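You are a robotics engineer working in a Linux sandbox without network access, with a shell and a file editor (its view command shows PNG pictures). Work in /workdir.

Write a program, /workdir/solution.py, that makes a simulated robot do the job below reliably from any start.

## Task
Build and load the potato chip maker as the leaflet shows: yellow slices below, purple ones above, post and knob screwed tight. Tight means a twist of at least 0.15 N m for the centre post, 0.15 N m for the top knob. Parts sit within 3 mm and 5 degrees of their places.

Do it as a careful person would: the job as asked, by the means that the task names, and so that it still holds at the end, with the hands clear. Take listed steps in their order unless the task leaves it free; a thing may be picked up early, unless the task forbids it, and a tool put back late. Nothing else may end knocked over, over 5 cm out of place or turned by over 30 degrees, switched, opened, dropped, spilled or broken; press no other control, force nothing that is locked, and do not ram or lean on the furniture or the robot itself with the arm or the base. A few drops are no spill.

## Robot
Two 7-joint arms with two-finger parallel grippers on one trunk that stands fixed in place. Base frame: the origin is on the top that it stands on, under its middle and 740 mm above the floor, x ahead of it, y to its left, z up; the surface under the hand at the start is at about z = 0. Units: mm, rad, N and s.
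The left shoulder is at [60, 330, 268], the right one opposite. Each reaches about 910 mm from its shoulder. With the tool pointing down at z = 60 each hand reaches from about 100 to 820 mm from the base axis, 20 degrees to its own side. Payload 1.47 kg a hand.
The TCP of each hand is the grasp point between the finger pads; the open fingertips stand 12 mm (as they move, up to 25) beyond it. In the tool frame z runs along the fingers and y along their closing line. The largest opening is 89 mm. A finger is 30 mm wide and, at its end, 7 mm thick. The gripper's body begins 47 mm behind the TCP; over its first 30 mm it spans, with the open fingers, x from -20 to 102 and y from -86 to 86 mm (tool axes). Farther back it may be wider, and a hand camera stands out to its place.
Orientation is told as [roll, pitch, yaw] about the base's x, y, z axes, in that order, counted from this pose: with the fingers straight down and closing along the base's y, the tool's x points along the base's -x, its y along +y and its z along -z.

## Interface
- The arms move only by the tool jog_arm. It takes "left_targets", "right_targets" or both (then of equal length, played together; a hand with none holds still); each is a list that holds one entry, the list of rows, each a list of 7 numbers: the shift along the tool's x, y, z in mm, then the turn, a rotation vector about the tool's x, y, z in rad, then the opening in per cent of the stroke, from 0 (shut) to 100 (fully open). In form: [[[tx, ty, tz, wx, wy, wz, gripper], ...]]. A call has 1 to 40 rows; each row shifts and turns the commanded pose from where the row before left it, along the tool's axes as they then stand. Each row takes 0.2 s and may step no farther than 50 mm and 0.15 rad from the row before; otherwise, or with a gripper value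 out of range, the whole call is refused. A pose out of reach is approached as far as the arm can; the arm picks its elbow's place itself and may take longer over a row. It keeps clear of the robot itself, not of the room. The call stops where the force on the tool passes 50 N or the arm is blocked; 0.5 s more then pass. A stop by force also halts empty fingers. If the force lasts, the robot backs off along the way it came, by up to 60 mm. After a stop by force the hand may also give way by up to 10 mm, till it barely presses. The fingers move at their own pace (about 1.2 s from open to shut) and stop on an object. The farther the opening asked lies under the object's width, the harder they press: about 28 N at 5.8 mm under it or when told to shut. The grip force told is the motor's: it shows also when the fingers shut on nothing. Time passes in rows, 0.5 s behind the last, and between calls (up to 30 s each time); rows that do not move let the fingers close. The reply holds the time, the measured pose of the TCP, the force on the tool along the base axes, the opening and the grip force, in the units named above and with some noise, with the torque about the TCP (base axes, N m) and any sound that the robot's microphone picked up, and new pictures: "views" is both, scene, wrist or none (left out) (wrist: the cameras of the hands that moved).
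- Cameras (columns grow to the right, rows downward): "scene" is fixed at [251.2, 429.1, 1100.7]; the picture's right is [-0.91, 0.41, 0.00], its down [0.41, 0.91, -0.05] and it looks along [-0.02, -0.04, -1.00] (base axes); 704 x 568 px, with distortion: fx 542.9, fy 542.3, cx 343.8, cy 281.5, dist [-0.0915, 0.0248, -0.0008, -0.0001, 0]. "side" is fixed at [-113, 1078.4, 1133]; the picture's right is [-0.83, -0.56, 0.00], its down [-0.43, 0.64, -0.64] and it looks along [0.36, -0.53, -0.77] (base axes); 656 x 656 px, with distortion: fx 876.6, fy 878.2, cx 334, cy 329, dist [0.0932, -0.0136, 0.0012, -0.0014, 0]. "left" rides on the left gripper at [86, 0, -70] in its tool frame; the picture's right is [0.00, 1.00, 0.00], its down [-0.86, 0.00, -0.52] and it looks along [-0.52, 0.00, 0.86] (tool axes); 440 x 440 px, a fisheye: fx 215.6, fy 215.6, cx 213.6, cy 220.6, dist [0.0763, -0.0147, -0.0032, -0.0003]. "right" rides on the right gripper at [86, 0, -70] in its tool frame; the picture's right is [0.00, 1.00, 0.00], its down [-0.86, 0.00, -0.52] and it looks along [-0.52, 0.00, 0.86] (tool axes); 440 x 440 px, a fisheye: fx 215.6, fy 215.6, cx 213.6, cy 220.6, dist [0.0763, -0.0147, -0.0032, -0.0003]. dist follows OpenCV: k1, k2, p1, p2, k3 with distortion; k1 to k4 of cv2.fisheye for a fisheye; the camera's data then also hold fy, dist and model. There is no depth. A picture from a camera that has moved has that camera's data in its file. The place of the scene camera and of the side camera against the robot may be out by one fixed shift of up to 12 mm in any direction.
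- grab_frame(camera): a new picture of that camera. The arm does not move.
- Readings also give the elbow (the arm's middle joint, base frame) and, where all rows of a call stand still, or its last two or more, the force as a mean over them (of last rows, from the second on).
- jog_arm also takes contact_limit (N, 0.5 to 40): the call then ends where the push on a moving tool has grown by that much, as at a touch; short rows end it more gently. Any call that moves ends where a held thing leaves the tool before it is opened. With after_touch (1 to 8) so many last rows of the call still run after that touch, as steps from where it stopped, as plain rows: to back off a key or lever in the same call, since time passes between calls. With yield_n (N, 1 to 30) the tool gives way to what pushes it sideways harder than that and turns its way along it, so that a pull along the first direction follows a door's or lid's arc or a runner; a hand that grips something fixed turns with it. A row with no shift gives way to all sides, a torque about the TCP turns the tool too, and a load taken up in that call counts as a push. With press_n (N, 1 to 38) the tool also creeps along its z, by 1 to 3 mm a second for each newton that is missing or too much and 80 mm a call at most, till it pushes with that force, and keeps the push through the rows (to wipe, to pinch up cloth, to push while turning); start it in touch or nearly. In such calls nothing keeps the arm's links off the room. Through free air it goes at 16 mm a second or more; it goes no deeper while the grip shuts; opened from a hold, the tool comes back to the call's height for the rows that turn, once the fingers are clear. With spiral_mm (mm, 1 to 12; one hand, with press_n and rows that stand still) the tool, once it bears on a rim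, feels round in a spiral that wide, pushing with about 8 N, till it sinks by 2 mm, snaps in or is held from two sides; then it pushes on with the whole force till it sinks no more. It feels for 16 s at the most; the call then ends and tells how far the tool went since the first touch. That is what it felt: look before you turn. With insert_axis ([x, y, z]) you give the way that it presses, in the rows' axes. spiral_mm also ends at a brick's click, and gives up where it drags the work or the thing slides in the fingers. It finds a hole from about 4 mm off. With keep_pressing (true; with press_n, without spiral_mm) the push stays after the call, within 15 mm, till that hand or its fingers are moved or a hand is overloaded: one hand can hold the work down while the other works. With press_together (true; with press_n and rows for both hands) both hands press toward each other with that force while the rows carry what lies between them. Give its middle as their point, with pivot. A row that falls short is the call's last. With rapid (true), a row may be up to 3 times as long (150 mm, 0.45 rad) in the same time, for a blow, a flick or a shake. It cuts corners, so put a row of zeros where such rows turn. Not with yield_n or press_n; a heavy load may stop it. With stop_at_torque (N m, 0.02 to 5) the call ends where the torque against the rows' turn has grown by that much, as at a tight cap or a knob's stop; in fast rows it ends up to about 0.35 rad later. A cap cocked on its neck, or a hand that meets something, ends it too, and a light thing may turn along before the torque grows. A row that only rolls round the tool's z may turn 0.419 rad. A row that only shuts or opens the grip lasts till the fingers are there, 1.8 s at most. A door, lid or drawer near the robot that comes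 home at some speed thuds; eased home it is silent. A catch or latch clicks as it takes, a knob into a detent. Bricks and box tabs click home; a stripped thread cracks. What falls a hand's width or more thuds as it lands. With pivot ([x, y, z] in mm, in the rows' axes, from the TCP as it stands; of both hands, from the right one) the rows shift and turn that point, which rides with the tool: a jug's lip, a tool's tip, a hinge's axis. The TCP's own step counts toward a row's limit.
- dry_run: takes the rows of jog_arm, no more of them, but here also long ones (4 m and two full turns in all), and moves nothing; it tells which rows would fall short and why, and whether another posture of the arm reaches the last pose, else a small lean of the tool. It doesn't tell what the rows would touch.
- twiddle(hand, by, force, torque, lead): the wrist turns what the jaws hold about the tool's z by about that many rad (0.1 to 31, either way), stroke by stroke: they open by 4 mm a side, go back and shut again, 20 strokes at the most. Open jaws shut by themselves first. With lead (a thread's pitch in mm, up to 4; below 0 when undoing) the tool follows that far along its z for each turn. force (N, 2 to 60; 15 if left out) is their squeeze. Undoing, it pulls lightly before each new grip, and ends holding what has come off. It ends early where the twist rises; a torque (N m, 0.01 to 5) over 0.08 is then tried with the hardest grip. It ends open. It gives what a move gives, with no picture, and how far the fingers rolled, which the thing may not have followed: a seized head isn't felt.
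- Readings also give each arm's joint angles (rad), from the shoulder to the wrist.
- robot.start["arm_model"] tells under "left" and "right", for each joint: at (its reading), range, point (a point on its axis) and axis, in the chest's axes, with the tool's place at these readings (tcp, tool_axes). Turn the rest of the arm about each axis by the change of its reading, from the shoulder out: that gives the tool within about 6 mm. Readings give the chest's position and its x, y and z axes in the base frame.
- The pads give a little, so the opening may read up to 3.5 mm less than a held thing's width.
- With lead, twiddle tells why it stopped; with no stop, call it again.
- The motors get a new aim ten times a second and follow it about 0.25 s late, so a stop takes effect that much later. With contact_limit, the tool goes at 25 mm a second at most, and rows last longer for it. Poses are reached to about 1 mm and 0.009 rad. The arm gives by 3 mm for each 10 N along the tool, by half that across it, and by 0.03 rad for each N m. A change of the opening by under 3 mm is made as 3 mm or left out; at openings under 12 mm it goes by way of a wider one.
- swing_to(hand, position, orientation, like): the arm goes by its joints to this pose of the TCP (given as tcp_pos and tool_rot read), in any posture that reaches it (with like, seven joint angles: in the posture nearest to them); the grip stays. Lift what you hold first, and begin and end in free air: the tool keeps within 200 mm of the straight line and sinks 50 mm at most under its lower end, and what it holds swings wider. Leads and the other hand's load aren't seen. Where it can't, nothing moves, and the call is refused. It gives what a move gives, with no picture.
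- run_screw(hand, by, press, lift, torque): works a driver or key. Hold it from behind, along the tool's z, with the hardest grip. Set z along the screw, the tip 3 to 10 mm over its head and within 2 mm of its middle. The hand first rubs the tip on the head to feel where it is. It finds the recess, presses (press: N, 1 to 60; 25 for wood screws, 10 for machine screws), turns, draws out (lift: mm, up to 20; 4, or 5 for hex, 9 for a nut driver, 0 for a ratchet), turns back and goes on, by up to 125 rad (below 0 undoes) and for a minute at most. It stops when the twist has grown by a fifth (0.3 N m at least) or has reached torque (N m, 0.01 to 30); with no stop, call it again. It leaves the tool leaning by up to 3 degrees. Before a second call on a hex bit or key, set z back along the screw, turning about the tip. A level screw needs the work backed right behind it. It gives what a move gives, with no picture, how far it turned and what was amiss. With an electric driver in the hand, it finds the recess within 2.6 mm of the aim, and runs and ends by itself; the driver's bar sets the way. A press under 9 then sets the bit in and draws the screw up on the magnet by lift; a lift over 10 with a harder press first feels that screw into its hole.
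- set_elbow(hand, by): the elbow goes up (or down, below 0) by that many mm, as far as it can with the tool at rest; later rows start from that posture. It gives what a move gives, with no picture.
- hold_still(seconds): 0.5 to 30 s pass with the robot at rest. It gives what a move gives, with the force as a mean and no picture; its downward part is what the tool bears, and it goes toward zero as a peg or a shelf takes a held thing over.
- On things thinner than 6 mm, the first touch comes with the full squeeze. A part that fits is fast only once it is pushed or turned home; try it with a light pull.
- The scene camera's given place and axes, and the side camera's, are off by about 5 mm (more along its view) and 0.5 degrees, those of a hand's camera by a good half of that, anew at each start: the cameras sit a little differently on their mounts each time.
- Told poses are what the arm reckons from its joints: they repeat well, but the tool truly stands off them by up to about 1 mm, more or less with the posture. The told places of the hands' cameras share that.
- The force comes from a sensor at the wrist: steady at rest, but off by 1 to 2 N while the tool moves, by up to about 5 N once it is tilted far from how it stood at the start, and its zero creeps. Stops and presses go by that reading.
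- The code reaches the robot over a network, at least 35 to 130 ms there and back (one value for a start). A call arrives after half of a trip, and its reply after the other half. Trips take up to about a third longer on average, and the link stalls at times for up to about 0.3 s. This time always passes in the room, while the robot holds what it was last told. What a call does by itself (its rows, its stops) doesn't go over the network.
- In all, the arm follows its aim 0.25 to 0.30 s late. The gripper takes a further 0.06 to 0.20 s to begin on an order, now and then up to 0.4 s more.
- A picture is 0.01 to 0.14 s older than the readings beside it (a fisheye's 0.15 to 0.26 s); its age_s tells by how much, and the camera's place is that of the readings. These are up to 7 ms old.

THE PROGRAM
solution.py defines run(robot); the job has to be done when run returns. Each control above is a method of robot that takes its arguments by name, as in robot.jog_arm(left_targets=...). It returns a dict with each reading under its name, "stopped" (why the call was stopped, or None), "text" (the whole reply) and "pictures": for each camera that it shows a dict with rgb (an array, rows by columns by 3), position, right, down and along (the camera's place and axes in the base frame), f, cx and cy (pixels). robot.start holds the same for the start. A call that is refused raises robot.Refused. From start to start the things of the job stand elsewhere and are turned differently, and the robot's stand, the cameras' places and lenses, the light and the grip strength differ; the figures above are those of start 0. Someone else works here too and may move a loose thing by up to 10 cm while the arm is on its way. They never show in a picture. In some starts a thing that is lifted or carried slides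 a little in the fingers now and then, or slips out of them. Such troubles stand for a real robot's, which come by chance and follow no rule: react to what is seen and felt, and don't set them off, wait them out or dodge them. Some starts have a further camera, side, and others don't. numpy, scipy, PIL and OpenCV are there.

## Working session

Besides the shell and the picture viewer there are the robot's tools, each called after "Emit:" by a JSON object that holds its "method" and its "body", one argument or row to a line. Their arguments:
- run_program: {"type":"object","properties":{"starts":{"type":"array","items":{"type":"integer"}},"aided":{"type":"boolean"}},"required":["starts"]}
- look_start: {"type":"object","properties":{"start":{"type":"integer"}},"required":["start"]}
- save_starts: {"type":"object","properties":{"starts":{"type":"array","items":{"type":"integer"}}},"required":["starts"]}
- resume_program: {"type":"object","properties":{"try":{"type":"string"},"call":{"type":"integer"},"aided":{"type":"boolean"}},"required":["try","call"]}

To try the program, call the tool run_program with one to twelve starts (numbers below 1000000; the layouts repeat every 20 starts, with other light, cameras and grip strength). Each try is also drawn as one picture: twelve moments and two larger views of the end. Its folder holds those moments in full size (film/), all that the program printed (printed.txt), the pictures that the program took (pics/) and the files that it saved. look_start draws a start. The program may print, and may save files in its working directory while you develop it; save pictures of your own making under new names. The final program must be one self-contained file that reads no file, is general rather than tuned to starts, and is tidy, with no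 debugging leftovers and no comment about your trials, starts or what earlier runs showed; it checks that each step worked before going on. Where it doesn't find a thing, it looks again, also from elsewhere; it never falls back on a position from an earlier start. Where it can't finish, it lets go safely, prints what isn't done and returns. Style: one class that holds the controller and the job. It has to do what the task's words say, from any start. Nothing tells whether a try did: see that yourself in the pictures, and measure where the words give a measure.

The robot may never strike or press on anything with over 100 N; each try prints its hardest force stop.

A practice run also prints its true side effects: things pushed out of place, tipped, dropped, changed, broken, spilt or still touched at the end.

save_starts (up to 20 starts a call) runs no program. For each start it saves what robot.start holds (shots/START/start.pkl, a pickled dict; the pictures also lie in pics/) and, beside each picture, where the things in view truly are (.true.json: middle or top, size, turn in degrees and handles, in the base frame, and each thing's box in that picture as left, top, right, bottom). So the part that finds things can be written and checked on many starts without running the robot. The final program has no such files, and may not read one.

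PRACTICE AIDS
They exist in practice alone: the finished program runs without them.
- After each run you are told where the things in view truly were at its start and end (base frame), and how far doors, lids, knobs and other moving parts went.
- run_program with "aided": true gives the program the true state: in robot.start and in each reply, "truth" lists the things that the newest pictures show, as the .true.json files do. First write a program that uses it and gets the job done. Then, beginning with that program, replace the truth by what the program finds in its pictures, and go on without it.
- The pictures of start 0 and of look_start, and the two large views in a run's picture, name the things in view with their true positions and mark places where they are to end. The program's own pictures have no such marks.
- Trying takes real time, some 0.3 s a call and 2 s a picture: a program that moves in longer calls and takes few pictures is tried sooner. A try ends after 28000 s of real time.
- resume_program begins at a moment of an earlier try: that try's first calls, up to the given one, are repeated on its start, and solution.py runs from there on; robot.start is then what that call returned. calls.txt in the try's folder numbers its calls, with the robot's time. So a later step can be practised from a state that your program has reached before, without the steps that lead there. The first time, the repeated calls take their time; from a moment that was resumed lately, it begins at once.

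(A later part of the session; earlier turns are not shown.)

```bash
cd /workdir/dev; cat p2_vis.py
```

```text
# ---------------------------------------------------------------- cameras

def told_pose(picture):
    axes = np.array([picture["right"], picture["down"], picture["along"]], float).T
    return np.array(picture["position"], float), Rotation.from_matrix(axes).as_matrix()


def make_view(picture, pose):
    """A picture with its camera's pose and, per pixel, how much of each tint it has."""
    rgb = cv2.GaussianBlur(np.asarray(picture["rgb"], np.float32), (0, 0), 0.7)
    r, g, b = np.moveaxis(rgb, 2, 0)
    total = r + g + b + 30
    tints = {"blue": np.minimum((b - r) / total, 0.08),
             "teal": (g - r - np.maximum(b - g, 0)) / total,
             "purple": (np.minimum(r, b) - g) / total,
             "yellow": (np.minimum(r, g) - b) / total,
             "dark": -0.2 * np.log(total)}
    view = SimpleNamespace(
        rgb=rgb, tints=tints, pose=pose, fisheye=picture.get("model") == "fisheye",
        focal=np.array([picture["f"], picture.get("fy", picture["f"])], float),
        centre=np.array([picture["cx"], picture["cy"]], float),
        dist=np.append(picture.get("dist", []), np.zeros(5))[:5],
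        free=np.zeros(total.shape, np.uint8))
    view.free[3:-3, 3:-3] = 1
    if view.fisheye:
        rows, columns = np.indices(total.shape)
        view.free[np.hypot(columns - view.centre[0], rows - view.centre[1]) > 1.14 * view.focal[0]] = 0
    return view


def project(view, points):
    local = (np.asarray(points, float) - view.pose[0]) @ view.pose[1]
    k = view.dist
    if view.fisheye:
        radius = np.hypot(local[..., 0], local[..., 1]) + 1e-9
        angle = np.arctan2(radius, local[..., 2])
        square = np.minimum(angle, 1.5) ** 2
        scale = angle * (1 + square * (k[0] + square * (k[1] + square * (k[2] + square * k[3])))) / radius
    else:
        depth = np.maximum(local[..., 2], 1.0)
        square = np.minimum((local[..., 0] ** 2 + local[..., 1] ** 2) / depth ** 2, 1.5)
        scale = (1 + square * (k[0] + square * (k[1] + square * k[4]))) / depth
    return local[..., :2] * scale[..., None] * view.focal + view.centre


def sample(image, pixels):
    """The image's values at a table of pixel positions; zero outside it."""
    pixels = np.ascontiguousarray(pixels, np.float32)
    return cv2.remap(image, pixels, None, cv2.INTER_LINEAR)


def in_sight(view, points):
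    return sample(view.free, project(view, points)[None])[0] > 0


def paint(view, mask, points, value):
    """Fills the picture of a convex body into a mask."""
    pixels = np.clip(project(view, points), -2000, 2000)
    hull = cv2.convexHull(np.round(pixels * 8).astype(np.int32))
    cv2.fillConvexPoly(mask, hull, value, shift=3)


def hide_hand(view, tool, width):
    """Marks the pixels that the camera's own gripper covers."""
    inner, tip = width / 2, tip_length(width) - 1
    finger = [(x, inner + y, z) for x in (-16, 16) for y in (-0.7, 8.5) for z in (tip, -50)]
    knuckle = [(x, inner + y, z) for x in (-13, 13) for y in (0, 16) for z in (tip - 14, -50)]
    links = [(x, y, z) for x in (-19, 19)
             for y, z in ((inner, tip - 36), (inner + 20, tip - 34), (inner + 62, -45), (max(inner - 12, 0), -55))]
    for side in (1, -1):
        for body in (finger, knuckle, links):
            paint(view, view.free, apply(tool, np.array(body) * [1, side, 1]), 0)
    for y in range(-90, 90, 15):
        paint(view, view.free, apply(tool, [(38, y + dy, z) for dy in (0, 15) for z in (-50, -80)]), 0)


def level_map(view, centre, half, step):
    """A level grid of points round a centre, and where the picture shows them."""
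    ticks = np.arange(-half, half + step / 2, step)
    points = centre + np.stack([*np.meshgrid(ticks, ticks), np.zeros((len(ticks),) * 2)], -1)
    return points, project(view, points)


# ---------------------------------------------------------------- outlines
# An outline is a list of curves (points, tangents, tint) in the thing's own frame, as
# seen from an eye. The inside lies left of the tangent and has more of the tint.

def circle(centre, radius, count):
    angles = np.arange(count) * 2 * np.pi / count
    return np.asarray(centre, float) + radius * heading(angles), heading(angles + np.pi / 2)


def line(start, end, count):
    along = np.subtract(end, start) / np.linalg.norm(np.subtract(end, start))
    return np.linspace(start, end, count), np.tile(along, (count, 1))


def cylinder(radius, low, high):
    return np.vstack([circle([0, 0, z], radius, 48)[0] for z in (low, high)])


def silhouette(body, eye, spacing=1.5):
    """The rim of a convex body, given by its corners."""
    ahead = body.mean(0) - eye
    across = np.cross(ahead, np.eye(3)[np.argmin(np.abs(ahead))])
    basis = np.array([across, np.cross(across, ahead), ahead])
    local = (body - eye) @ (basis / np.linalg.norm(basis, axis=1, keepdims=True)).T
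    order = cv2.convexHull((1000 * local[:, :2] / local[:, 2:]).astype(np.float32), returnPoints=False)[:, 0]
    corners = body[np.append(order, order[0])]
    sides = np.diff(corners, axis=0)
    lengths = np.linalg.norm(sides, axis=1)
    ends = np.cumsum(lengths)
    marks = np.arange(spacing / 2, ends[-1], spacing)
    index = np.searchsorted(ends, marks)
    tangents = sides[index] / lengths[index, None]
    return corners[index + 1] - tangents * (ends[index] - marks)[:, None], tangents


def facing(curve, eye):
    """For a level curve: how far its outer side faces the eye, from -1 to 1."""
    sight = eye - curve[0]
    return (np.cross(curve[1], UP) * sight).sum(1) / np.linalg.norm(sight, axis=1)


def part_of(curve, keep, tint=None):
    return curve[0][keep], curve[1][keep], tint


RING_SLOTS = [upright(SLOT_AT * heading(k * SIXTH) + (PLATE_H + SLICE_R) * UP, k * SIXTH) for k in range(6)]


def placed(outline, pose):
    """The outline of a thing that has a pose within another's frame."""
    return lambda eye: [(apply(pose, points), tangents @ pose[1].T, tint)
                        for points, tangents, tint in outline(apply(invert(pose), eye))]


def finger_outline(_eye):
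    inner = STROKE / 2
    edges = [line([15, inner + 3, 10], [15, inner + 6, 10], 6),
             line([15, inner + 7.45, 8], [15, inner + 7.45, -2], 10),
             line([-10, inner, 10.25], [10, inner, 10.25], 14),
             line([-14.4, inner, -18], [-14.4, inner, 5], 14)]
    mirror = np.array([1, -1, 1])
    return [(p, -t, "dark") for p, t in edges] + [(p * mirror, t * mirror, "dark") for p, t in edges]


def dish_outline(eye, covers=()):
    """The dish's rim, without what ring-wide things hide at the heights in covers."""
    rim = circle([0, 0, DISH_RIM], DISH_R + 0.15, 160)
    keep = np.ones(160, bool)
    for z in covers:
        crossing = rim[0] + (eye - rim[0]) * (z - DISH_RIM) / (eye[2] - DISH_RIM)
        keep &= np.hypot(crossing[:, 0], crossing[:, 1]) > RING_R + 3
    return [part_of(rim, keep, "blue")]


def spokes_outline(eye, filled=(), colour=None):
    """What shows how a ring is turned: its drain holes, its empty slots and its slices."""
    curves = []
    for k, slot in enumerate(RING_SLOTS):
        drain = circle(DRAIN_AT * heading((k + 0.5) * SIXTH) + PLATE_H * UP, DRAIN_R, 14)
        curves.append(part_of(drain, facing(drain, eye) > -0.15))
        sight = apply(invert(slot), eye)
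        if k in filled:
            curves += placed(slotted_outline(colour), slot)(eye)
        elif abs(sight[1]) < 0.45 * (sight[2] + 12.5):
            for side in (1, -1):
                ends = apply(slot, [[17 * side, 1.9 * side, -12.5], [-17 * side, 1.9 * side, -12.5]])
                curves.append((*line(*ends, 12), "dark"))
    return curves


def ring_outline(eye, filled=(), colour=None, hub=True):
    rim = circle([0, 0, PLATE_H], RING_R, 150)
    curves = [part_of(rim, facing(rim, eye) < 0.15),
              part_of((rim[0] - PLATE_H * UP, rim[1]), facing(rim, eye) >= 0.15)]
    return curves + [(*circle([0, 0, HUB_H], HUB_R, 40), None)] * hub + spokes_outline(eye, filled, colour)


def rack_outline(_eye):
    corners = np.array([[x * RACK_HALF[0], y * RACK_HALF[1], RACK_H] for x, y in ((1, 1), (-1, 1), (-1, -1), (1, -1))])
    return [(*line(a + 0.03 * (b - a), b - 0.03 * (b - a), 40), "blue") for a, b in zip(corners, np.roll(corners, -1, 0))]


SLICE_BODY = cylinder(SLICE_R, -SLICE_T / 2, SLICE_T / 2)[:, [0, 2, 1]]
SOLIDS = {"post": ("teal", [cylinder(POST_R, 0.4, POST_H - 0.4), cylinder(STUD_R, POST_H, POST_H + STUD_H - 1.5)]),
          "knob": ("teal", [cylinder(KNOB_R, 0.4, KNOB_H - 0.4)]),
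          "yellow": ("yellow", [SLICE_BODY]),
          "purple": ("purple", [SLICE_BODY])}


def solid_outline(kind):
    tint, bodies = SOLIDS[kind]

    def outline(eye):
        rims = [silhouette(body, eye) for body in bodies]
        sights = [(points - eye) / np.linalg.norm(points - eye, axis=1, keepdims=True) for points, _ in rims]
        keeps = [np.abs((sight * tangents).sum(1)) < 0.96 for sight, (_, tangents) in zip(sights, rims)]
        for sight, keep in zip(sights[1:], keeps[1:]):
            keep &= (sight @ np.cross(sights[0], rims[0][1]).T).max(1) > 0.004
        return [part_of(rim, keep, tint) for rim, keep in zip(rims, keeps)]

    return outline


def slotted_outline(colour):
    """The part of a slice that stands out of its slot."""
    def outline(eye):
        rim = silhouette(SLICE_BODY, eye, 2.5)
        return [part_of(rim, rim[0][:, 2] > -6, colour)]

    return outline


# ---------------------------------------------------------------- fitting

def nearest_edges(view, pixels, normals, tint, reach):
    """How far along each normal the likeliest edge lies, and whether there is one."""
    steps = np.arange(-reach - 2, reach + 2.1, 0.5)
    probes = pixels[:, None] + steps[None, :, None] * normals[:, None]
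    colours = sample(view.rgb, probes)
    slope = np.linalg.norm(colours[:, 4:-2] - colours[:, 2:-4], axis=2)
    worth = np.sqrt(slope / (colours[:, 3:-3].sum(2) + 60))
    if tint:
        amount = sample(view.tints[tint], probes)
        drop = amount[:, :-6] - amount[:, 6:]
        worth *= np.clip(drop / np.maximum(0.8 * drop.max(1, keepdims=True), 0.06), 0, 1)
    worth *= sample(view.free, probes)[:, 3:-3]
    before, here, after = slope[:, :-2], slope[:, 1:-1], slope[:, 2:]
    worth = worth[:, 1:-1] * (here >= before) * (here > after)
    steps = steps[4:-4]
    best = np.arange(len(pixels)), np.argmax(worth * np.exp(-0.5 * (steps / reach) ** 2), 1)
    bend = np.minimum(before[best] - 2 * here[best] + after[best], -1e-6)
    return steps[best[1]] + 0.25 * (before[best] - after[best]) / bend, worth[best] > 0.1


def match_edges(view, outline, pose, reach):
    """The outline's points in sight, each with its normal and the edge found for it."""
    matches, total = [], 0
    for points, tangents, tint in outline(apply(invert(pose), view.pose[0])):
        total += len(points)
        if len(points) == 0 or not (seen := in_sight(view, apply(pose, points))).any():
            continue
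        pixels = project(view, apply(pose, points[seen]))
        along = project(view, apply(pose, points[seen] + 0.01 * tangents[seen])) - pixels
        normals = along[:, ::-1] * [-1, 1] / (np.linalg.norm(along, axis=1, keepdims=True) + 1e-12)
        offsets, found = nearest_edges(view, pixels, normals, tint, reach)
        matches.append((points[seen], normals, pixels + (offsets * found)[:, None] * normals, found))
    return [np.concatenate(column) for column in zip(*matches)], total


def fit(views, outline, pose, spread, reaches=(6, 4, 2.5, 2)):
    """Moves a pose until its outline lies on the pictures' edges.

    spread is how unsure the pose is, along and about its own axes. The result holds
    the pose, the share of the outline in sight, and the share of that which matches.
    """
    spread = np.asarray(spread, float)
    change = np.zeros(6)

    def moved(by):
        return compose(pose, (by[:3] * spread[:3], turned(by[3:] * spread[3:])))

    def misses(by):
        return np.concatenate([((project(view, apply(moved(by), points)) - edges) * normals).sum(1)
                               for view, points, normals, edges, _ in matches])

    for reach in reaches:
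        results = [match_edges(view, outline, moved(change), reach) for view in views]
        matches = [(view, *match) for view, (match, _) in zip(views, results) if match]
        if not matches:
            return SimpleNamespace(pose=pose, seen=0.0, match=0.0)
        found = np.concatenate([match[-1] for match in matches])
        miss = misses(change)
        slopes = np.stack([(misses(change + nudge) - miss) / 1e-3 for nudge in 1e-3 * np.eye(6)], 1)
        for softness in (1.0, 0.5, 0.3, 0.25):
            weighted = slopes.T * found / (1 + (miss / (softness * reach)) ** 2)
            change = change - np.linalg.solve(weighted @ slopes + 2 * np.eye(6), weighted @ miss + 2 * change)
            miss = misses(change)
    return SimpleNamespace(pose=moved(change), seen=len(found) / sum(total for _, total in results),
                           match=float(np.mean(found & (np.abs(miss) < 1.0))))


def fit_fingers(view, tool):
    """Where the open fingers truly stand in a hand camera's picture."""
    points, tangents = (np.vstack(column) for column in list(zip(*finger_outline(None)))[:2])
    along = project(view, apply(tool, points + 0.01 * tangents)) - project(view, apply(tool, points))
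    normals = along[:, ::-1] * [-1, 1] / np.linalg.norm(along, axis=1, keepdims=True)
    shifts = np.mgrid[-9:10, -9:10, -20:21:2].reshape(3, -1).T @ view.pose[1].T
    pixels = project(view, apply(tool, points) + shifts[:, None])
    contrast = sample(view.tints["dark"], pixels - 2 * normals) - sample(view.tints["dark"], pixels + 2 * normals)
    shift = shifts[np.argmax(np.minimum(contrast, 0.15).sum(1))]
    return fit([view], finger_outline, (tool[0] + shift, tool[1]), [5, 5, 5, 0.008, 0.008, 0.008], (3, 2, 2))


def best_first(fits, seen, match):
    """The good enough fits in the order of their merit, one for each place."""
    fits = sorted((one for one in fits if one.seen > seen and one.match > match),
                  key=lambda one: -one.match - 0.1 * one.seen)
    return [one for k, one in enumerate(fits) if all(flat(one.pose[0] - other.pose[0]) > 25 for other in fits[:k])]


def peaks(score, points, count, apart):
    """The points with the highest scores that lie some cells apart."""
    score, found = score.copy(), []
    for _ in range(count):
        row, column = np.unravel_index(np.argmax(score), score.shape)
        found.append(points[row, column])
        cv2.circle(score, (int(column), int(row)), apart, -1e9, -1)
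    return found


def circle_votes(view, image, centre, half, step, radius, soft):
    """How well a level circle fits the image's edges at each place round a centre."""
    points, pixels = level_map(view, centre, half + RING_R + 20, step)
    top = cv2.GaussianBlur(sample(image, pixels), (0, 0), 0.9)
    slope = cv2.Sobel(top, -1, 1, 0) + 1j * cv2.Sobel(top, -1, 0, 1)
    slope *= cv2.erode(sample(view.free, pixels), np.ones((5, 5)))
    field = slope ** 2 / (np.abs(slope) ** 2 + soft ** 2)
    size = int(radius / step) + 3
    y, x = np.mgrid[-size:size + 1, -size:size + 1]
    kernel = np.exp(-0.5 * ((np.hypot(x, y) - radius / step) / 0.8) ** 2 + 2j * np.arctan2(y, x))
    kernel /= np.abs(kernel).sum()
    votes = sum(cv2.filter2D(part(field).astype(np.float32), -1, part(kernel).astype(np.float32),
                             borderType=cv2.BORDER_CONSTANT) for part in (np.real, np.imag))
    return np.where(np.abs(points - centre).max(2) <= half, votes, -1).astype(np.float32), points


def find_dish(view, outline, near, half):
    votes, points = circle_votes(view, view.tints["blue"], at_height(near, DISH_RIM), half, 3.0, DISH_R, 0.15)
    fits = [fit([view], outline, upright(at_height(point, 0)), [9, 9, 1, 0, 0, 0], (8, 4, 2.5, 2))
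            for point in peaks(votes, points, 3, 4)]
    return best_first(fits, 0.25, 0.5)


def slot_bearing(view, foot):
    """The direction of a level ring's slots, from the edges that run outward."""
    angles = np.radians(np.arange(360.0))
    pixels = project(view, foot + (SLOT_H - 3) * UP + np.arange(32, 69, 2.0)[:, None, None] * heading(angles))
    dark = sample(view.tints["dark"], pixels)
    free = cv2.erode(sample(view.free, pixels), np.ones((1, 5)))
    edges = np.minimum(np.abs(np.roll(dark, 1, 1) - np.roll(dark, -1, 1)), 0.04) * free
    profile = edges.reshape(-1, 60).sum(0) / (free.reshape(-1, 60).sum(0) + 1e-6)
    return float(np.angle((profile * np.exp(6j * angles[:60])).sum()) / 6)


def find_rings(view, near, half):
    """The level rings with their foot about as high as near, the best match first."""
    votes = 0
    for radius, height, weight in ((RING_R, PLATE_H - 1, 1.0), (HUB_R, HUB_H, 0.6), (BORE_R, HUB_H, 0.3)):
        more, points = circle_votes(view, view.tints["dark"], near + height * UP, half, 2.0, radius, 0.04)
        votes = votes + weight * more
    rings = []
    for point in peaks(votes, points, 3 if half < 200 else 6, 3):
        foot = at_height(point, near[2])
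        yaw = slot_bearing(view, foot)
        fits = [fit([view], ring_outline, upright(foot, yaw + off), [4, 4, 1, 0, 0, 0.06], (4, 3, 2, 2))
                for off in (-0.06, 0, 0.06)]
        rings.append(max(fits, key=lambda one: one.match))
    return best_first(rings, 0.4, 0.66)


def cover(view, kind, pose):
    """The pixels in sight that a solid would cover."""
    mask = np.zeros_like(view.free)
    for body in SOLIDS[kind][1]:
        paint(view, mask, apply(pose, body), 1)
    return mask * view.free > 0


def find_standing(view, kind, near, half):
    """The post or the knob, standing with its foot about as high as near."""
    radius, height = (POST_R, POST_H) if kind == "post" else (KNOB_R, KNOB_H)
    teal = np.clip(view.tints["teal"] / 0.05 - 0.5, 0, 1) * view.free
    score = 0
    for z in np.linspace(0, height, 4):
        points, pixels = level_map(view, near + z * UP, half, 2.0)
        score = score + cv2.GaussianBlur(sample(teal, pixels), (0, 0), radius / 4) / 4
    if score.max() < 0.4:
        return []
    fits = [fit([view], solid_outline(kind), upright(at_height(point, near[2])), [6, 6, 0.3, 0, 0, 0], (8, 4, 2.5, 2))
            for point in peaks(score, points, 3, 30)]
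    return best_first(fits, 0.5, 0.8)


def find_rack(view, near, half):
    step = 5.0
    points, pixels = level_map(view, at_height(near, RACK_H), half + 160, step)
    free = sample(view.free, pixels).astype(np.float32)
    top = cv2.GaussianBlur(sample(np.minimum(view.tints["blue"], 0.03), pixels), (0, 0), 1.0)
    slopes = [np.clip(cv2.Sobel(top, -1, *order), -0.3, 0.3) * cv2.erode(free, np.ones((5, 5))) for order in ((1, 0), (0, 1))]
    corners = np.array([[x * RACK_HALF[0], y * RACK_HALF[1], 0] for x, y in ((1, 1), (-1, 1), (-1, -1), (1, -1))])
    guesses = []
    for yaw in np.radians(np.arange(0, 180, 4.0)):
        shape = np.zeros((71, 71), np.float32)
        cv2.fillConvexPoly(shape, np.round((apply(upright([0, 0, 0], yaw), corners)[:, :2] / step + 35) * 8).astype(np.int32), 1, shift=3)
        score = sum(cv2.filter2D(slope, -1, cv2.Sobel(shape, -1, *order), borderType=cv2.BORDER_CONSTANT)
                    for slope, order in zip(slopes, ((1, 0), (0, 1))))
        score[np.abs(points - near)[..., :2].max(2) > half] = 0
        guesses.append((float(score.max()), upright(at_height(peaks(score, points, 1, 1)[0], 0), yaw)))
    guesses.sort(key=lambda guess: -guess[0])
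    fits = [fit([view], rack_outline, pose, [8, 8, 1, 0, 0, 0.06], (9, 5, 3, 2)) for _, pose in guesses[:3]]
    return best_first(fits, 0.5, 0.7)


def slice_tints(view, pose):
    """How yellow and how purple the upper part of a standing slice looks, if in sight."""
    spots = np.array([[x, 0, z] for x in (-10, -5, 0, 5, 10) for z in (6, 11, 16)], float)
    if not in_sight(view, apply(pose, spots)).all():
        return None
    pixels = project(view, apply(pose, spots + np.array([-2, -1, 0, 1, 2])[:, None, None] * [0, 1, 0]))
    return {tint: float(np.median(sample(view.tints[tint], pixels), 1).max()) for tint in ("yellow", "purple")}
```

```bash
cd /workdir/dev; cat p3_job.py
```

```text
# ---------------------------------------------------------------- the job

TRAVEL_Z = 200.0
HOME = {hand: (SHOULDER[hand] + [210, 0, -18], tool_axes(-np.sign(SHOULDER[hand][1]) * np.pi / 2)) for hand in HANDS}
RING_Z = (DISH_FLOOR, DISH_FLOOR + HUB_H + POST_H)
SEAT_Z = {"post": RING_Z[0] + HUB_H, "knob": RING_Z[1] + HUB_H}
COLOURS = ("yellow", "purple")
TIGHT = 0.3
SLICE_GRIP = SimpleNamespace(width=SLICE_T, opening=18.0, at=0.0, beyond=-4.0, room=7.0, hover=45.0, leans=(0, -10, 10, -20, 20, 30, 40))
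GRIPS = {"ring": SimpleNamespace(width=2 * HUB_R, opening=34.5, at=13.0, beyond=5.0, room=7.5, hover=50.0, leans=(0, -7, 7, -14, 14, -20, 20)),
         "post": SimpleNamespace(width=2 * POST_R, opening=46.0, at=45.0, beyond=12.0, room=12.0, hover=80.0, leans=(0, -7, 7, -14, 14, -20, 20)),
         "knob": SimpleNamespace(width=2 * KNOB_R, opening=44.0, at=15.0, beyond=11.0, room=11.0, hover=50.0, leans=(0, -7, 7, -14, 14, -20, 20)),
         "yellow": SLICE_GRIP, "purple": SLICE_GRIP}


class Setback(Exception):
    """Something did not go as it should."""


class ChipMaker:
    def __init__(self, robot):
        self.robot = robot
        self.state = robot.start
        self.opening = {hand: STROKE for hand in HANDS}
        self.mount = {}
        self.parked = set()
        self.held = None
        self.known = {}
        self.rings = []
        self.filled = (set(), set())
        self.stock = None
        self.screwed = []

    def log(self, *words):
        pass

    # ------------------------------------------------------------ moving

    def tool(self, hand):
        turn = Rotation.from_euler("xyz", self.state[hand + "_tool_rot"]).as_matrix()
        return np.array(self.state[hand + "_tcp_pos"], float), turn @ DOWN

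    def width(self, hand):
        return float(self.state[hand + "_width"])

    def jog(self, hand, steps, **options):
        """Plays rows of six numbers; tells why they were stopped, if they were."""
        rows = [[*map(float, step), min(100.0, 100 * self.opening[hand] / STROKE)] for step in steps]
        views = options.pop("views", "none")
        for first in range(0, len(rows), 40):
            self.state = self.robot.jog_arm(**{hand + "_targets": [rows[first:first + 40]]}, **options,
                                            views=views if first + 40 >= len(rows) else "none")
            if self.state["stopped"]:
                break
        return self.state["stopped"]

    def steps(self, hand, poses, stride=45.0):
        steps, here = [], self.tool(hand)
        for there in poses:
            shift, turn = there[0] - here[0], turn_between(here[1], there[1])
            count = int(max(np.linalg.norm(shift) / stride, np.linalg.norm(turn) / 0.145)) + 1
            steps += [[*shift @ here[1] @ turned(turn * k / count) / count, *turn / count] for k in range(count)]
            here = there
        return steps

    def move(self, hand, *poses, stride=45.0, **options):
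        """Moves through free air."""
        stopped = self.jog(hand, self.steps(hand, poses, stride), **options)
        self.check_hold()
        if stopped:
            raise Setback(stopped)
        if np.linalg.norm(self.tool(hand)[0] - poses[-1][0]) > 12:
            self.log("short", self.tool(hand)[0], poses[-1][0], self.state[hand + "_joint angles"])
            raise Setback(f"the {hand} arm fell short")

    def settle(self, hand, pose):
        for _ in range(3):
            here = self.tool(hand)
            if np.linalg.norm((here[0] - pose[0]) * [1, 1, 0.5]) < 0.65 and np.linalg.norm(turn_between(here[1], pose[1])) < 0.012:
                return
            self.move(hand, pose, stride=20.0)

    def feel(self, hand, pose, force, stride=4.0):
        """Goes gently to a pose; tells how far above it the tool came to rest."""
        self.jog(hand, self.steps(hand, [pose], stride), contact_limit=force)
        self.check_hold()
        return float(self.tool(hand)[0][2] - pose[0][2])

    def rise(self, hand, by):
        self.move(hand, raised(self.tool(hand), by), stride=15.0)

    def postures(self, hand, poses):
        return joint_angles(self.robot.start["arm_model"][hand], np.array(self.state["chest position"], float), poses)

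    def swing(self, hand, pose):
        """Goes by the joints, so that the arm arrives with its elbow up."""
        posture = self.postures(hand, [pose])[0]
        if np.isnan(posture).any():
            raise Setback(f"the {hand} arm cannot reach")
        self.state = self.robot.swing_to(hand=hand, position=pose[0].tolist(), like=posture.tolist(),
                                         orientation=Rotation.from_matrix(pose[1] @ DOWN).as_euler("xyz").tolist())
        if np.abs(posture - self.state[hand + "_joint angles"]).max() > 0.15:
            self.log("posture", posture, self.state[hand + "_joint angles"])
        self.check_hold()
        if self.state["stopped"]:
            raise Setback(self.state["stopped"])

    def travel(self, hand, goal):
        """Lifts, swings across above everything on the worktop, and lowers."""
        start = self.tool(hand)
        if flat(goal[0] - start[0]) > 15 or np.linalg.norm(turn_between(start[1], goal[1])) > 0.2:
            if start[0][2] < TRAVEL_Z - 5:
                self.move(hand, (at_height(start[0], TRAVEL_Z), start[1]))
            self.swing(hand, (at_height(goal[0], max(goal[0][2], TRAVEL_Z)), goal[1]))
        if np.linalg.norm(goal[0] - self.tool(hand)[0]) > 3:
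            self.move(hand, goal)

    def park(self, hand):
        if hand not in self.parked:
            self.travel(hand, HOME[hand])
            self.parked.add(hand)
            self.swing(hand, raised(HOME[hand], 280))

    def go(self, hand, goal):
        self.park(HANDS[hand == "left"])
        if hand in self.parked:
            self.swing(hand, HOME[hand])
            self.parked.discard(hand)
        self.travel(hand, goal)

    def set_fingers(self, hand, opening):
        self.opening[hand] = opening
        self.jog(hand, np.zeros((2, 6)))

    def strain(self, hand, poses):
        """How awkward each tool pose is for an arm; infinite where it is out of reach."""
        poses = list(poses)
        above = [(at_height(position, TRAVEL_Z), axes) for position, axes in poses]
        low, high = np.split(self.postures(hand, poses + above), 2)
        lean = np.array([slant(-axes[:, 2]) for _, axes in poses])
        cost = 6 * lean + 0.2 * low[:, 6] ** 2 + 5 * np.maximum(low[:, 3] - 3.0, 0) + 2 * np.maximum(1.3 - high[:, 3], 0)
        other = SHOULDER[HANDS[hand == "left"]]
        apart = np.array([min(flat(point - other) for point in apply(pose, [[0, 0, 0], [100, 0, -70]])) for pose in poses])
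        elbow_out = -298 * np.sin(high[:, 1] + 0.18) * np.sin(high[:, 0])
        cost += 0.02 * np.maximum(280 - apart, 0) + 0.05 * np.maximum(elbow_out - 20, 0) * (hand == "right")
        possible = (apart > 150) & (low[:, 3] < 3.11) & (high[:, 3] > 0.8) & (np.abs(low[:, 6]) < 2.85) & (low[:, 5] > 0.2)
        return np.where(possible, cost, np.inf)

    # ------------------------------------------------------------ seeing

    def picture(self, hand):
        self.jog(hand, np.zeros((1, 6)), views="wrist")
        return self.state["pictures"][hand]

    def calibrate(self, hand):
        """Finds from the open fingers where the camera sits on the hand."""
        picture = self.picture(hand)
        told = told_pose(picture)
        fingers = fit_fingers(make_view(picture, told), self.tool(hand))
        self.log("calibrate", hand, fingers.match)
        self.mount[hand] = compose(invert(fingers.pose), told)

    def look(self, hand):
        picture, tool = self.picture(hand), self.tool(hand)
        view = make_view(picture, compose(tool, self.mount[hand]))
        hide_hand(view, tool, self.width(hand))
        return view

    def detect(self, view, kind, near, half):
        if kind == "dish":
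            return find_dish(view, self.outline(kind), near, half)
        if kind == "rack":
            return [one for one in find_rack(view, near, half) if self.stocked(view, one.pose)]
        near = at_height(near, 3.0)
        fits = find_rings(view, near, half) if kind == "ring" else find_standing(view, kind, near, half)
        return [one for one in fits if flat(one.pose[0] - self.place("dish")[0]) > DISH_R]

    def stocked(self, view, rack):
        tints = [slice_tints(view, compose(rack, upright(slot))) for slot in RACK_SLOTS]
        self.log("tints", [t and (round(t["yellow"], 2), round(t["purple"], 2)) for t in tints])
        return any(tint and tint["purple"] > 0.04 for tint in tints)

    def search(self, kind):
        """Looks over the worktop, from one place after another, until the thing is seen."""
        lookouts = [("left", 340, 560), ("left", 340, 300), ("left", 340, 60), ("right", 340, -120), ("right", 340, -340)]
        order = {"dish": (2, 1, 3, 0, 4), "rack": (1, 0, 2)}.get(kind, (4, 3, 2, 1, 0))
        for hand, x, y in (lookouts[k] for k in order):
            if not self.held:
                self.opening[hand] = STROKE
            self.go(hand, (np.array([x, y, 240.0]), tool_axes(np.pi)))
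            view = self.look(hand)
            for other in dict.fromkeys(["dish", kind, "rack", "ring", "post", "knob"]):
                if other not in self.known and (other == "dish" or "dish" in self.known):
                    fits = self.detect(view, other, np.array([330.0, y, 0]), 340)
                    self.log("search", other, [(one.pose[0].round(1), round(one.seen, 2), round(one.match, 2)) for one in fits])
                    if fits:
                        self.known[other] = max(fits[:2], key=lambda one: one.pose[0][0] if other == "ring" else one.match).pose
            if kind in self.known:
                return
        raise Setback(f"the {kind} is nowhere to be seen")

    def place(self, kind):
            self.search(kind)
        return self.known[kind]

    def outline(self, kind):
        if kind == "rack":
            return lambda eye: rack_outline(eye) + [
                curve for k, colour in self.stock.items()
                for curve in placed(slotted_outline(colour), upright(RACK_SLOTS[k]))(eye)]
        if kind == "dish":
            return partial(dish_outline, covers=RING_Z[1:len(self.rings)])
        return ring_outline if kind == "ring" else solid_outline(kind)

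    def confirm(self, views, kind):
        """Refines a thing's pose; tells whether it still stands where it was thought to."""
        before = self.known[kind]
        if kind in ("dish", "rack"):
            before = at_height(before[0], 0), before[1]
        spread = {"dish": [4, 4, 0.3, 0, 0, 0], "rack": [4, 4, 0.7, 0, 0, 0.03], "ring": [4, 4, 2, 0.004, 0.004, 0.04]}.get(kind, [4, 4, 2, 0, 0, 0])
        seen = fit(views, self.outline(kind), before, spread, (8, 5, 3, 2))
        self.log("confirm", kind, seen.pose[0].round(1), np.degrees(bearing(seen.pose[1][:, 0])).round(1), round(seen.seen, 2), round(seen.match, 2))
        if seen.seen < 0.2 or seen.match < 0.6:
            fits = self.detect(views[-1], kind, before[0], 130)
            self.log("again", kind, [(one.pose[0].round(1), round(one.seen, 2), round(one.match, 2)) for one in fits])
            if not fits:
                del self.known[kind]
                raise Setback(f"the {kind} is not where it was")
            seen = min(fits, key=lambda one: flat(one.pose[0] - before[0]))
            if kind == "rack" and seen.pose[1][:, 0] @ before[1][:, 0] < 0:
                seen.pose = compose(seen.pose, upright([0, 0, 0], np.pi))
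        self.known[kind] = seen.pose
        return flat(seen.pose[0] - before[0]) < 8 and np.linalg.norm(turn_between(before[1], seen.pose[1])) < 0.1

    # ------------------------------------------------------------ holding

    def grasps(self, kind, pose, leans=None):
        """The tool poses in which the fingers can hold a thing."""
        grip = GRIPS[kind]
        turns = {"ring": (np.arange(6) + 0.5) * SIXTH, "yellow": (0, np.pi), "purple": (0, np.pi)}.get(kind, np.arange(12) * SIXTH / 2)
        found = []
        for lean in np.radians(leans or grip.leans):
            beyond = min(grip.beyond, (grip.room - 15 * abs(np.sin(lean))) / np.cos(lean))
            for turn in turns:
                axes = tool_axes(turn, lean)
                found.append(compose(pose, (grip.at * UP + (beyond - tip_length(grip.width)) * axes[:, 2], axes)))
        return found

    def easiest(self, hand, poses):
        costs = self.strain(hand, poses)
        if not np.isfinite(costs.min()):
            raise Setback(f"the {hand} arm cannot reach")
        return poses[np.argmin(costs)]

    def holds(self, hand, kind):
        width = GRIPS[kind].width
        return max(width - 4.5, 0.8) < self.width(hand) < width + 2

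    def check_hold(self):
        if self.held and not self.holds(self.held.hand, self.held.kind):
            kind, self.held = self.held.kind, None
            raise Setback(f"the {kind} slipped out of the fingers")

    def grab(self, hand, kind, pose, grasp):
        """From above a thing: goes down round it, grips it and lifts it."""
        grip = GRIPS[kind]
        self.settle(hand, raised(grasp, min(grip.hover, 30)))
        left = self.feel(hand, grasp, 5)
        self.log("grab", kind, hand, "miss", (self.tool(hand)[0] - grasp[0]).round(1), self.state[hand + "_joint angles"])
        if left > 2.5:
            raise Setback(f"the fingers met something on their way round the {kind}")
        self.set_fingers(hand, 0.0)
        self.log("width", self.width(hand), self.state[hand + "_gripper_force"], self.state[hand + "_contact_force"])
        if not self.holds(hand, kind):
            self.set_fingers(hand, grip.opening)
            raise Setback(f"the fingers missed the {kind}")
        position, axes = compose(invert(self.tool(hand)), pose)
        self.held = SimpleNamespace(hand=hand, kind=kind, pose=(position * [1, 0, 1], axes))
        self.rise(hand, 30)

    def let_go(self, rise):
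        hand, kind = self.held.hand, self.held.kind
        self.held = None
        self.set_fingers(hand, GRIPS[kind].opening)
        self.rise(hand, rise)

    def carrying(self, pose):
        """The tool pose that brings the held thing to a pose."""
        return compose(pose, invert(self.held.pose))

    def inspect_hold(self, view):
        """Measures how the held part sits in the fingers, then masks it in the view."""
        held, tool = self.held, self.tool(self.held.hand)
        pads = compose(tool, upright([0, 0, 15]))
        inner = compose(invert(pads), compose(tool, held.pose))
        seen = fit([view], placed(self.outline(held.kind), inner), pads, [2, 0.2, 2, 0.01, 0.05, 0.03 * (held.kind == "ring")], (8, 5, 3, 2))
        still = fit([view], placed(self.outline(held.kind), inner), pads, [0.15, 0.2, 0.15, 0.003, 0.001, 0.005 * (held.kind == "ring")], (2, 2))
        self.log("still", still.match)
        change = compose(invert(pads), seen.pose)
        self.log("in hand", held.kind, change[0].round(1), np.degrees(turn_between(np.eye(3), change[1])).round(1), round(seen.seen, 2), round(seen.match, 2))
        if seen.match > max(0.55, still.match + 0.12):
            held.pose = compose(invert(tool), compose(seen.pose, inner))
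        for body in [cylinder(RING_R + 2, 0, SLOT_H)] if held.kind == "ring" else SOLIDS[held.kind][1]:
            paint(view, view.free, apply(compose(tool, held.pose), body), 0)

    def take(self, kind, goal):
        """Picks up a loose part in a way that can bring it to a goal."""
        grip = GRIPS[kind]
        for _ in range(4):
            pose = self.place(kind)
            grasps, arrivals = self.grasps(kind, pose), self.grasps(kind, goal)
            costs = {}
            for hand in HANDS:
                there = self.strain(hand, arrivals).reshape(len(grip.leans), -1)
                costs[hand] = self.strain(hand, grasps) + np.repeat(there.min(1), there.shape[1])
            hand = min(HANDS, key=lambda one: costs[one].min())
            if not np.isfinite(costs[hand].min()):
                raise Setback(f"no arm can bring the {kind} to its place")
            grasp = compose(invert(pose), grasps[np.argmin(costs[hand])])
            self.opening[hand] = grip.opening
            hover = raised(compose(pose, grasp), grip.hover)
            views = []
            if kind != "ring":
                self.go(hand, self.easiest(hand, [raised(compose(compose(pose, upright([0, 0, 0], turn)), grasp), 110) for turn in (-1.5, 1.5)]))
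                views.append(self.look(hand))
            self.go(hand, hover)
            if self.confirm(views + [self.look(hand)], kind):
                pose = self.known.pop(kind)
                return self.grab(hand, kind, pose, compose(pose, grasp))
        raise Setback(f"the {kind} does not stay in one place")

    # ------------------------------------------------------------ assembling

    def bring(self, height, yaws, prefer=None):
        """Carries the held part to the dish's axis with its foot at a height; gives its pose there."""
        hand = self.held.hand
        for _ in range(4):
            poses = [upright(at_height(self.place("dish")[0], height), yaw) for yaw in yaws]
            tool = self.easiest(hand, [self.carrying(pose) for pose in poses])
            axes = compose(tool, self.held.pose)[1]
            self.go(hand, raised(tool, 20))
            view = self.look(hand)
            self.inspect_hold(view)
            if self.confirm([view], "dish"):
                pose = at_height(self.known["dish"][0], height), axes
                self.settle(hand, self.carrying(pose))
                return pose
        raise Setback("the dish does not stay in one place")

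    def put_ring(self, tier):
        dish = self.place("dish")[0]
        yaw = bearing(self.rings[0][1][:, 0]) if tier else bearing(dish - SHOULDER["left"]) + SIXTH / 2
        if not self.held:
            self.take("ring", upright(at_height(dish, RING_Z[tier]), yaw))
        hand = self.held.hand
        above = self.bring(RING_Z[tier] + STUD_H + 2, yaw + np.arange(6) * SIXTH)
        seat = raised(above, -STUD_H - 2)
        left = self.feel(hand, self.carrying(raised(seat, -1)), 6, 3.0) - 1
        self.log("ring down", left, self.state[hand + "_contact_force"])
        if left > STUD_H / 2:
            raise Setback("the ring did not go onto the thread")
        self.let_go(60)
        self.rings.append(seat)
        self.see_ring(self.look(hand), tier)

    def slot(self, tier, k):
        return compose(self.rings[tier], RING_SLOTS[k])

    def see_ring(self, view, tier):
        looks = dict(filled=self.filled[tier], colour=COLOURS[tier])
        whole, spokes = partial(ring_outline, **looks, hub=tier >= len(self.screwed)), partial(spokes_outline, **looks)
        spread = [2, 2, 0.5, 0.003, 0.003, 0.05]
        yaw = bearing(self.rings[tier][1][:, 0])
        seen = fit([view], whole, upright(at_height(self.rings[tier][0], RING_Z[tier]), yaw), spread)
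        check = fit([view], spokes, seen.pose, np.zeros(6), (2,))
        self.log("see ring", tier, seen.pose[0].round(1), np.degrees(bearing(seen.pose[1][:, 0])).round(1), round(seen.seen, 2), round(seen.match, 2), check.match)
        if min(seen.match, check.match) < 0.5:
            self.confirm([view], "dish")
            foot = at_height(self.known["dish"][0], RING_Z[tier])
            check = max((fit([view], spokes, upright(foot, yaw + turn), [0, 0, 0, 0, 0, 0.05], (3, 2)) for turn in np.linspace(-0.5, 0.5, 15)), key=lambda one: one.match)
            seen = fit([view], whole, check.pose, spread)
            self.log("see ring again", tier, seen.pose[0].round(1), np.degrees(bearing(seen.pose[1][:, 0])).round(1), round(seen.seen, 2), round(seen.match, 2), check.match)
        self.rings[tier] = seen.pose

    def see_slice(self, view, colour, pose):
        seen = fit([view], slotted_outline(colour), pose, [1.5, 1, 0.5, 0.01, 0, 0.02], (3, 2, 2))
        change = compose(invert(pose), seen.pose)
        self.log("slice", colour, change[0].round(1), np.degrees(turn_between(np.eye(3), change[1])).round(1), round(seen.seen, 2), round(seen.match, 2), slice_tints(view, pose))
        return seen

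    def take_slice(self, colour):
        hand = "left"
        for _ in range(4):
            rack = self.place("rack")
            if self.stock is None:
                if apply(invert(rack), self.place("dish")[0])[0] > 0:
                    rack = self.known["rack"] = compose(rack, upright([0, 0, 0], np.pi))
                self.stock = {k: COLOURS[k // 6] for k in range(12)}
            k = min((k for k in self.stock if self.stock[k] == colour), key=lambda k: -apply(rack, RACK_SLOTS[k])[0])
            pose = compose(rack, upright(RACK_SLOTS[k]))
            grasp = compose(invert(pose), self.easiest(hand, self.grasps(colour, pose)))
            self.opening[hand] = SLICE_GRIP.opening
            self.go(hand, raised(compose(pose, grasp), SLICE_GRIP.hover))
            view = self.look(hand)
            if self.confirm([view], "rack"):
                pose = compose(self.known["rack"], upright(RACK_SLOTS[k]))
                seen = self.see_slice(view, colour, pose)
                if seen.match > 0.6:
                    pose = at_height(seen.pose[0], RACK_SLICE_Z), pose[1]
                self.grab(hand, colour, pose, compose(pose, grasp))
                del self.stock[k]
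                return
        raise Setback("the rack does not stay in one place")

    def put_slice(self, tier):
        colour = COLOURS[tier]
        if not self.held:
            self.take_slice(colour)
        hand = self.held.hand
        k = min(set(range(6)) - self.filled[tier])
        pose = self.slot(tier, k)
        grasp = compose(invert(pose), self.easiest(hand, self.grasps(colour, pose, (0, -10, 10, -20, 20))))
        self.go(hand, raised(compose(pose, grasp), 50))
        self.see_ring(self.look(hand), tier)
        seat = compose(self.slot(tier, k), grasp)
        self.settle(hand, raised(seat, 17))
        left = self.feel(hand, raised(seat, -0.5), 4, 2.5) - 0.5
        self.log("slice down", k, left, ((self.tool(hand)[0] - seat[0]) @ seat[1]).round(1), self.state[hand + "_contact_force"], self.state[hand + "_joint angles"])
        if left > 8:
            raise Setback("the slice did not go into its slot")
        self.let_go(50)
        self.filled[tier].add(k)
        view = self.look(hand)
        self.see_ring(view, tier)
        self.see_slice(view, colour, self.slot(tier, k))

    def set_on_thread(self, kind):
        if not self.held:
            self.take(kind, upright(at_height(self.place("dish")[0], SEAT_Z[kind])))
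        hand = self.held.hand
        thread = STUD_H - HUB_H
        above = self.bring(SEAT_Z[kind] + thread + 3, np.arange(12) * SIXTH / 2)
        left = self.feel(hand, self.carrying(raised(above, -thread - 3)), 4, 1.0)
        self.log("on thread", left, self.state[hand + "_contact_force"], self.state[hand + "_moment"])
        if left > thread - 2:
            raise Setback(f"the {kind} did not go onto the thread")
        self.let_go(GRIPS[kind].hover)
        self.screwed.append(kind)

    def screw_down(self, kind):
        grip, turns = GRIPS[kind], 0.0
        foot = upright(at_height(self.place("dish")[0], SEAT_Z[kind] + 9))
        hand = min(HANDS, key=lambda one: self.strain(one, self.grasps(kind, foot, (0,))).min())

        def start():
            foot = at_height(self.known["dish"][0], SEAT_Z[kind] + max(9 - PITCH * turns / (2 * np.pi), 0))
            return self.grasps(kind, upright(foot, bearing(foot - SHOULDER[hand]) + np.pi + 1.75), (0,))[0]

        self.opening[hand] = grip.opening
        self.go(hand, raised(start(), grip.hover))
        view = self.look(hand)
        self.confirm([view], "dish")
        seen = fit([view], solid_outline(kind), upright(at_height(self.known["dish"][0], SEAT_Z[kind] + 9)), [0.3, 0.3, 4, 0.005, 0.005, 0])
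        self.log("stands", seen.pose[0], seen.seen, seen.match)
        self.feel(hand, start(), 5)
        for stroke in range(7):
            self.settle(hand, start())
            self.set_fingers(hand, 0.0)
            before = self.tool(hand)
            self.log("grip", before[0], self.width(hand), self.state[hand + "_contact_force"], self.state[hand + "_moment"])
            rows = [[0, 0, 0, 0, 0, 0.25]] * 14 if turns < 15 else [[0, 0, 0, 0, 0, 0]] * 2 + [[0, 0, 0, 0, 0, 0.05]] * 38
            stopped = self.jog(hand, rows, press_n=6 if turns < 15 else 12, stop_at_torque=0.22)
            turns += turn_between(before[1], self.tool(hand)[1])[2] % (2 * np.pi)
            self.log("stroke", turns, self.tool(hand)[0], self.state[hand + "_contact_force"], self.state[hand + "_moment"], self.state[hand + "_joint angles"])
            self.set_fingers(hand, grip.width + 9)
            if stopped:
                break
            self.jog(hand, [[0, 0, 0, 0, 0, -sum(row[5] for row in rows) / 9]] * 9)
        self.set_fingers(hand, grip.opening)
        self.rise(hand, grip.hover)
        view = self.look(hand)
        self.confirm([view], "dish")
        seen = fit([view], solid_outline(kind), upright(at_height(self.known["dish"][0], SEAT_Z[kind])), [0.3, 0.3, 4, 0.005, 0.005, 0])
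        self.log("stands", seen.pose[0], seen.seen, seen.match)
        self.see_ring(view, len(self.rings) - 1)

    def recover(self):
        for hand in HANDS:
            if self.tool(hand)[0][2] < TRAVEL_Z:
                self.jog(hand, self.steps(hand, [raised(self.tool(hand), 50)], 15.0))

    def run(self):
        steps = [(self.calibrate, hand) for hand in HANDS]
        steps += [(self.put_ring, 0), *[(self.put_slice, 0)] * 6, (self.set_on_thread, "post"), (self.screw_down, "post"),
                  (self.put_ring, 1), (self.set_on_thread, "knob"), (self.screw_down, "knob"), *[(self.put_slice, 1)] * 6]
        for step, what in steps:
            for _ in range(3):
                self.log("STEP", step.__name__, what)
                try:
                    step(what)
                    break
                except (Setback, self.robot.Refused) as setback:
                    self.log("SETBACK", setback)
                    self.recover()
            else:
                print("Not done:", step.__name__, what)
                break
        for hand in HANDS:
            self.park(hand)


def run(robot):
    ChipMaker(robot).run()
```

```bash
cd /workdir/dev; cat p4_dev.py mk.sh ev.sh lib.py sl.py x1.py; ls ../runs | tail -20
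```

```text
# ---- development wrapper (not part of the final program)
import pickle, time, traceback, json
class Spy:
    def __init__(s, robot):
        s.r = robot; s.start = robot.start; s.Refused = robot.Refused; s.n = 0; s.f = open('log.txt', 'w', buffering=1); s.t = 0; s.npic = 0; s.tr = {}
    def __getattr__(s, name):
        def call(**k):
            s.n += 1
            try: d = getattr(s.r, name)(**k)
            except s.Refused as e:
                print(f'[{s.n}] REFUSED', name, e, file=s.f); raise
            s.t = d.get('time', s.t)
            extra = {a: b for a, b in d.items() if not a.startswith(('left', 'right', 'chest', 'stopped ', 'stops so')) and a not in ('text', 'pictures', 'time', 'truth', 'taken') and b}
            if extra: print(f'[{s.n} {s.t}]   {name}', str(extra).replace('''; the commanded pose now lies on the row's line, as far along as the tool got''', '')[:300], file=s.f)
            if d.get('pictures'):
                e = dict(d); e['pictures'] = {c: dict(p, rgb=cv2.imencode('.png', p['rgb'])[1]) for c, p in d['pictures'].items()}
                pickle.dump(e, open(f'c{s.n:03d}.pkl', 'wb'))
                for t in d.get('truth') or []:
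                    key = (t['name'], tuple(t['centre']), t.get('yaw'))
                    if key not in s.tr and 'slice' not in t['name']:
                        s.tr[key] = 1; print('      truth', t['name'], t['centre'], t.get('yaw'), t.get('tilt'), file=s.f)
            return d
        return call
def run(robot):
    spy = Spy(robot); np.set_printoptions(suppress=True, precision=2, linewidth=250)
    def log(self, *w): print(f'[{spy.n} {spy.t}]', *[round(x, 2) if isinstance(x, float) else x for x in w], file=spy.f)
    ChipMaker.log = log
    job = ChipMaker(spy)
    if 'dev_hook' in globals(): dev_hook(job)
    try: job.run()
    except Exception: traceback.print_exc(file=spy.f); print('CRASH', traceback.format_exc()[-300:])
    print('cpu', round(time.process_time()), file=spy.f)
#!/bin/sh
cd /workdir/dev; cat p1_head.py p2_vis.py p3_job.py p4_dev.py $1 > ../solution.py; python3 -m py_compile ../solution.py
#!/bin/sh
cd /workdir; date; for d in runs/$1_*; do echo $d; grep -E "SETBACK|again|short|Error|sound|REFUSED|posture|hardest|blocked$2" $d/log.txt | cut -c1-200 | head -${3:-14}; done
import pickle,json,glob,time
exec(open('/workdir/dev/p1_head.py').read()+open('/workdir/dev/p2_vis.py').read())
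np.set_printoptions(suppress=True,precision=2,linewidth=220)
def calib(pic):
    told=told_pose(pic); tool=compose(told,invert(CAMERA)); f=fit_fingers(make_view(pic,told),tool)
    return compose(invert(f.pose),told),f.match
def hview(pic,mount,width):
    tool=compose(told_pose(pic),invert(CAMERA)); v=make_view(pic,compose(tool,mount)); hide_hand(v,tool,width); v.tool=tool; return v
def pk(f):
    d=pickle.load(open(f,'rb')); h,p=list(d['pictures'].items())[0]; return p,d['last'].get(h+'_width'),d
def truth(s):
    T={}
    for f in glob.glob(f'/workdir/shots/{s}/pics/*.true.json'):
        for t in json.load(open(f))['things']: T[(t['name'],tuple(t['centre']))]=t
    return list(T.values())
def draw(v,items,sc=2):
    im=v.rgb.copy(); im[v.free==0]*=0.6; im=cv2.resize(im.astype(np.uint8),None,fx=sc,fy=sc,interpolation=cv2.INTER_CUBIC)
    for ol,pose in items:
        for P,T,t in ol(apply(invert(pose),v.pose[0])):
            if len(P):
                for u in project(v,apply(pose,P)): cv2.circle(im,tuple(np.round((u+.5)*sc-.5).astype(int).tolist()),1,(255,0,0),-1)
    return im[...,::-1]
def tile(ims,cols,name):
    ims=list(ims)
    while len(ims)%cols: ims.append(ims[0]*0)
    cv2.imwrite(f'/workdir/v/{name}.png',np.vstack([np.hstack(ims[i:i+cols]) for i in range(0,len(ims),cols)]))
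def load(run,n):
    d=pickle.load(open(f'/workdir/runs/{run}/c{n:03d}.pkl','rb'))
    for p in d['pictures'].values(): p['rgb']=cv2.imdecode(p['rgb'],1)
    return d
def toolof(d,h): return np.array(d[h+'_tcp_pos'],float),Rotation.from_euler('xyz',d[h+'_tool_rot']).as_matrix()@DOWN
_m={}
def rview(run,n):
    d=load(run,n); h=list(d['pictures'])[0]
    if (run,h) not in _m:
        for f in sorted(glob.glob(f'/workdir/runs/{run}/c*.pkl')):
            c=load(run,int(f[-7:-4]))
            if h in c['pictures']: break
        p=c['pictures'][h]; told=told_pose(p); _m[run,h]=compose(invert(fit_fingers(make_view(p,told),toolof(c,h)).pose),told)
    t=toolof(d,h); v=make_view(d['pictures'][h],compose(t,_m[run,h])); hide_hand(v,t,d[h+'_width']); v.tool=t; v.d=d; v.hand=h
    return v
def tr(v,name): return [t for t in v.d['truth'] if name in t['name']]
from lib import *
import sys
run=sys.argv[1]
for n in map(int,sys.argv[2:]):
    d=load(run,n); T=d['truth']; di=[t for t in T if 'dish' in t['name']][0]
    print(n,'dish',di)
    for rg in [t for t in T if 'ring' in t['name'] and flat(np.subtract(t['centre'],di['centre']))<20]:
      print('  ',rg)
      for t in T:
        o=np.subtract(t['centre'],rg['centre'])
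        if 'slice' in t['name'] and flat(o)<100 and -10<o[2]<40:
            print('    r %.1f lat %.1f z %.1f yaw %.0f tilt'%(flat(o),50*wrap(bearing(o)-np.radians(rg['yaw']),SIXTH),o[2],wrap(t['yaw']-rg['yaw'],60)),t['tilt'],t['size'],t['centre'])

def dev_hook(job):
    def run():
        h='right'; L=job.log; job.opening[h]=0; job.calibrate('left')
        def show(tag):
            s=job.state; L(tag,job.tool(h)[0],s[h+'_tool_rot'],'F',s[h+'_contact_force'],'M',s[h+'_moment'],job.width(h))
        def pic():
            d=job.robot.grab_frame(camera='right'); L('   T',[(t['name'][:6],t['centre'],t['yaw'],t['tilt']) for t in d['truth'] if flat(np.subtract(t['centre'],[343,0,0]))<90])
        total=1.68; c=np.array([342.6,1.0,0]); pic()
        yaw0=bearing(c-SHOULDER[h])+np.pi+1.5
        def regrip():
            job.set_fingers(h,36); z=85+9-total*3/6.283
            job.travel(h,(at_height(c,z),tool_axes(yaw0))); job.settle(h,(at_height(c,z),tool_axes(yaw0))); job.set_fingers(h,0); show('grip')
        for k in range(5):
            regrip()
            job.jog(h,[[0,0,0,0,0,0.2]]*15,press_n=8,stop_at_torque=0.2); total+=3; show(f'stroke {total}'); pic()
        regrip()
        for k in range(50):
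            job.jog(h,[[0,0,0,0,0,0.03]]*2,press_n=20,keep_pressing=True); total+=.06; show(f'{total:.2f}')
            if k%6==5: pic()
        pic()
    job.run=run
006_start0
006_start4
007_start4
008_start4
009_start0
009_start1
009_start2
009_start3
009_start5
009_start6
009_start7
009_start8
010_start10
010_start115
010_start12
010_start17
010_start23
010_start26
010_start42
010_start9
```

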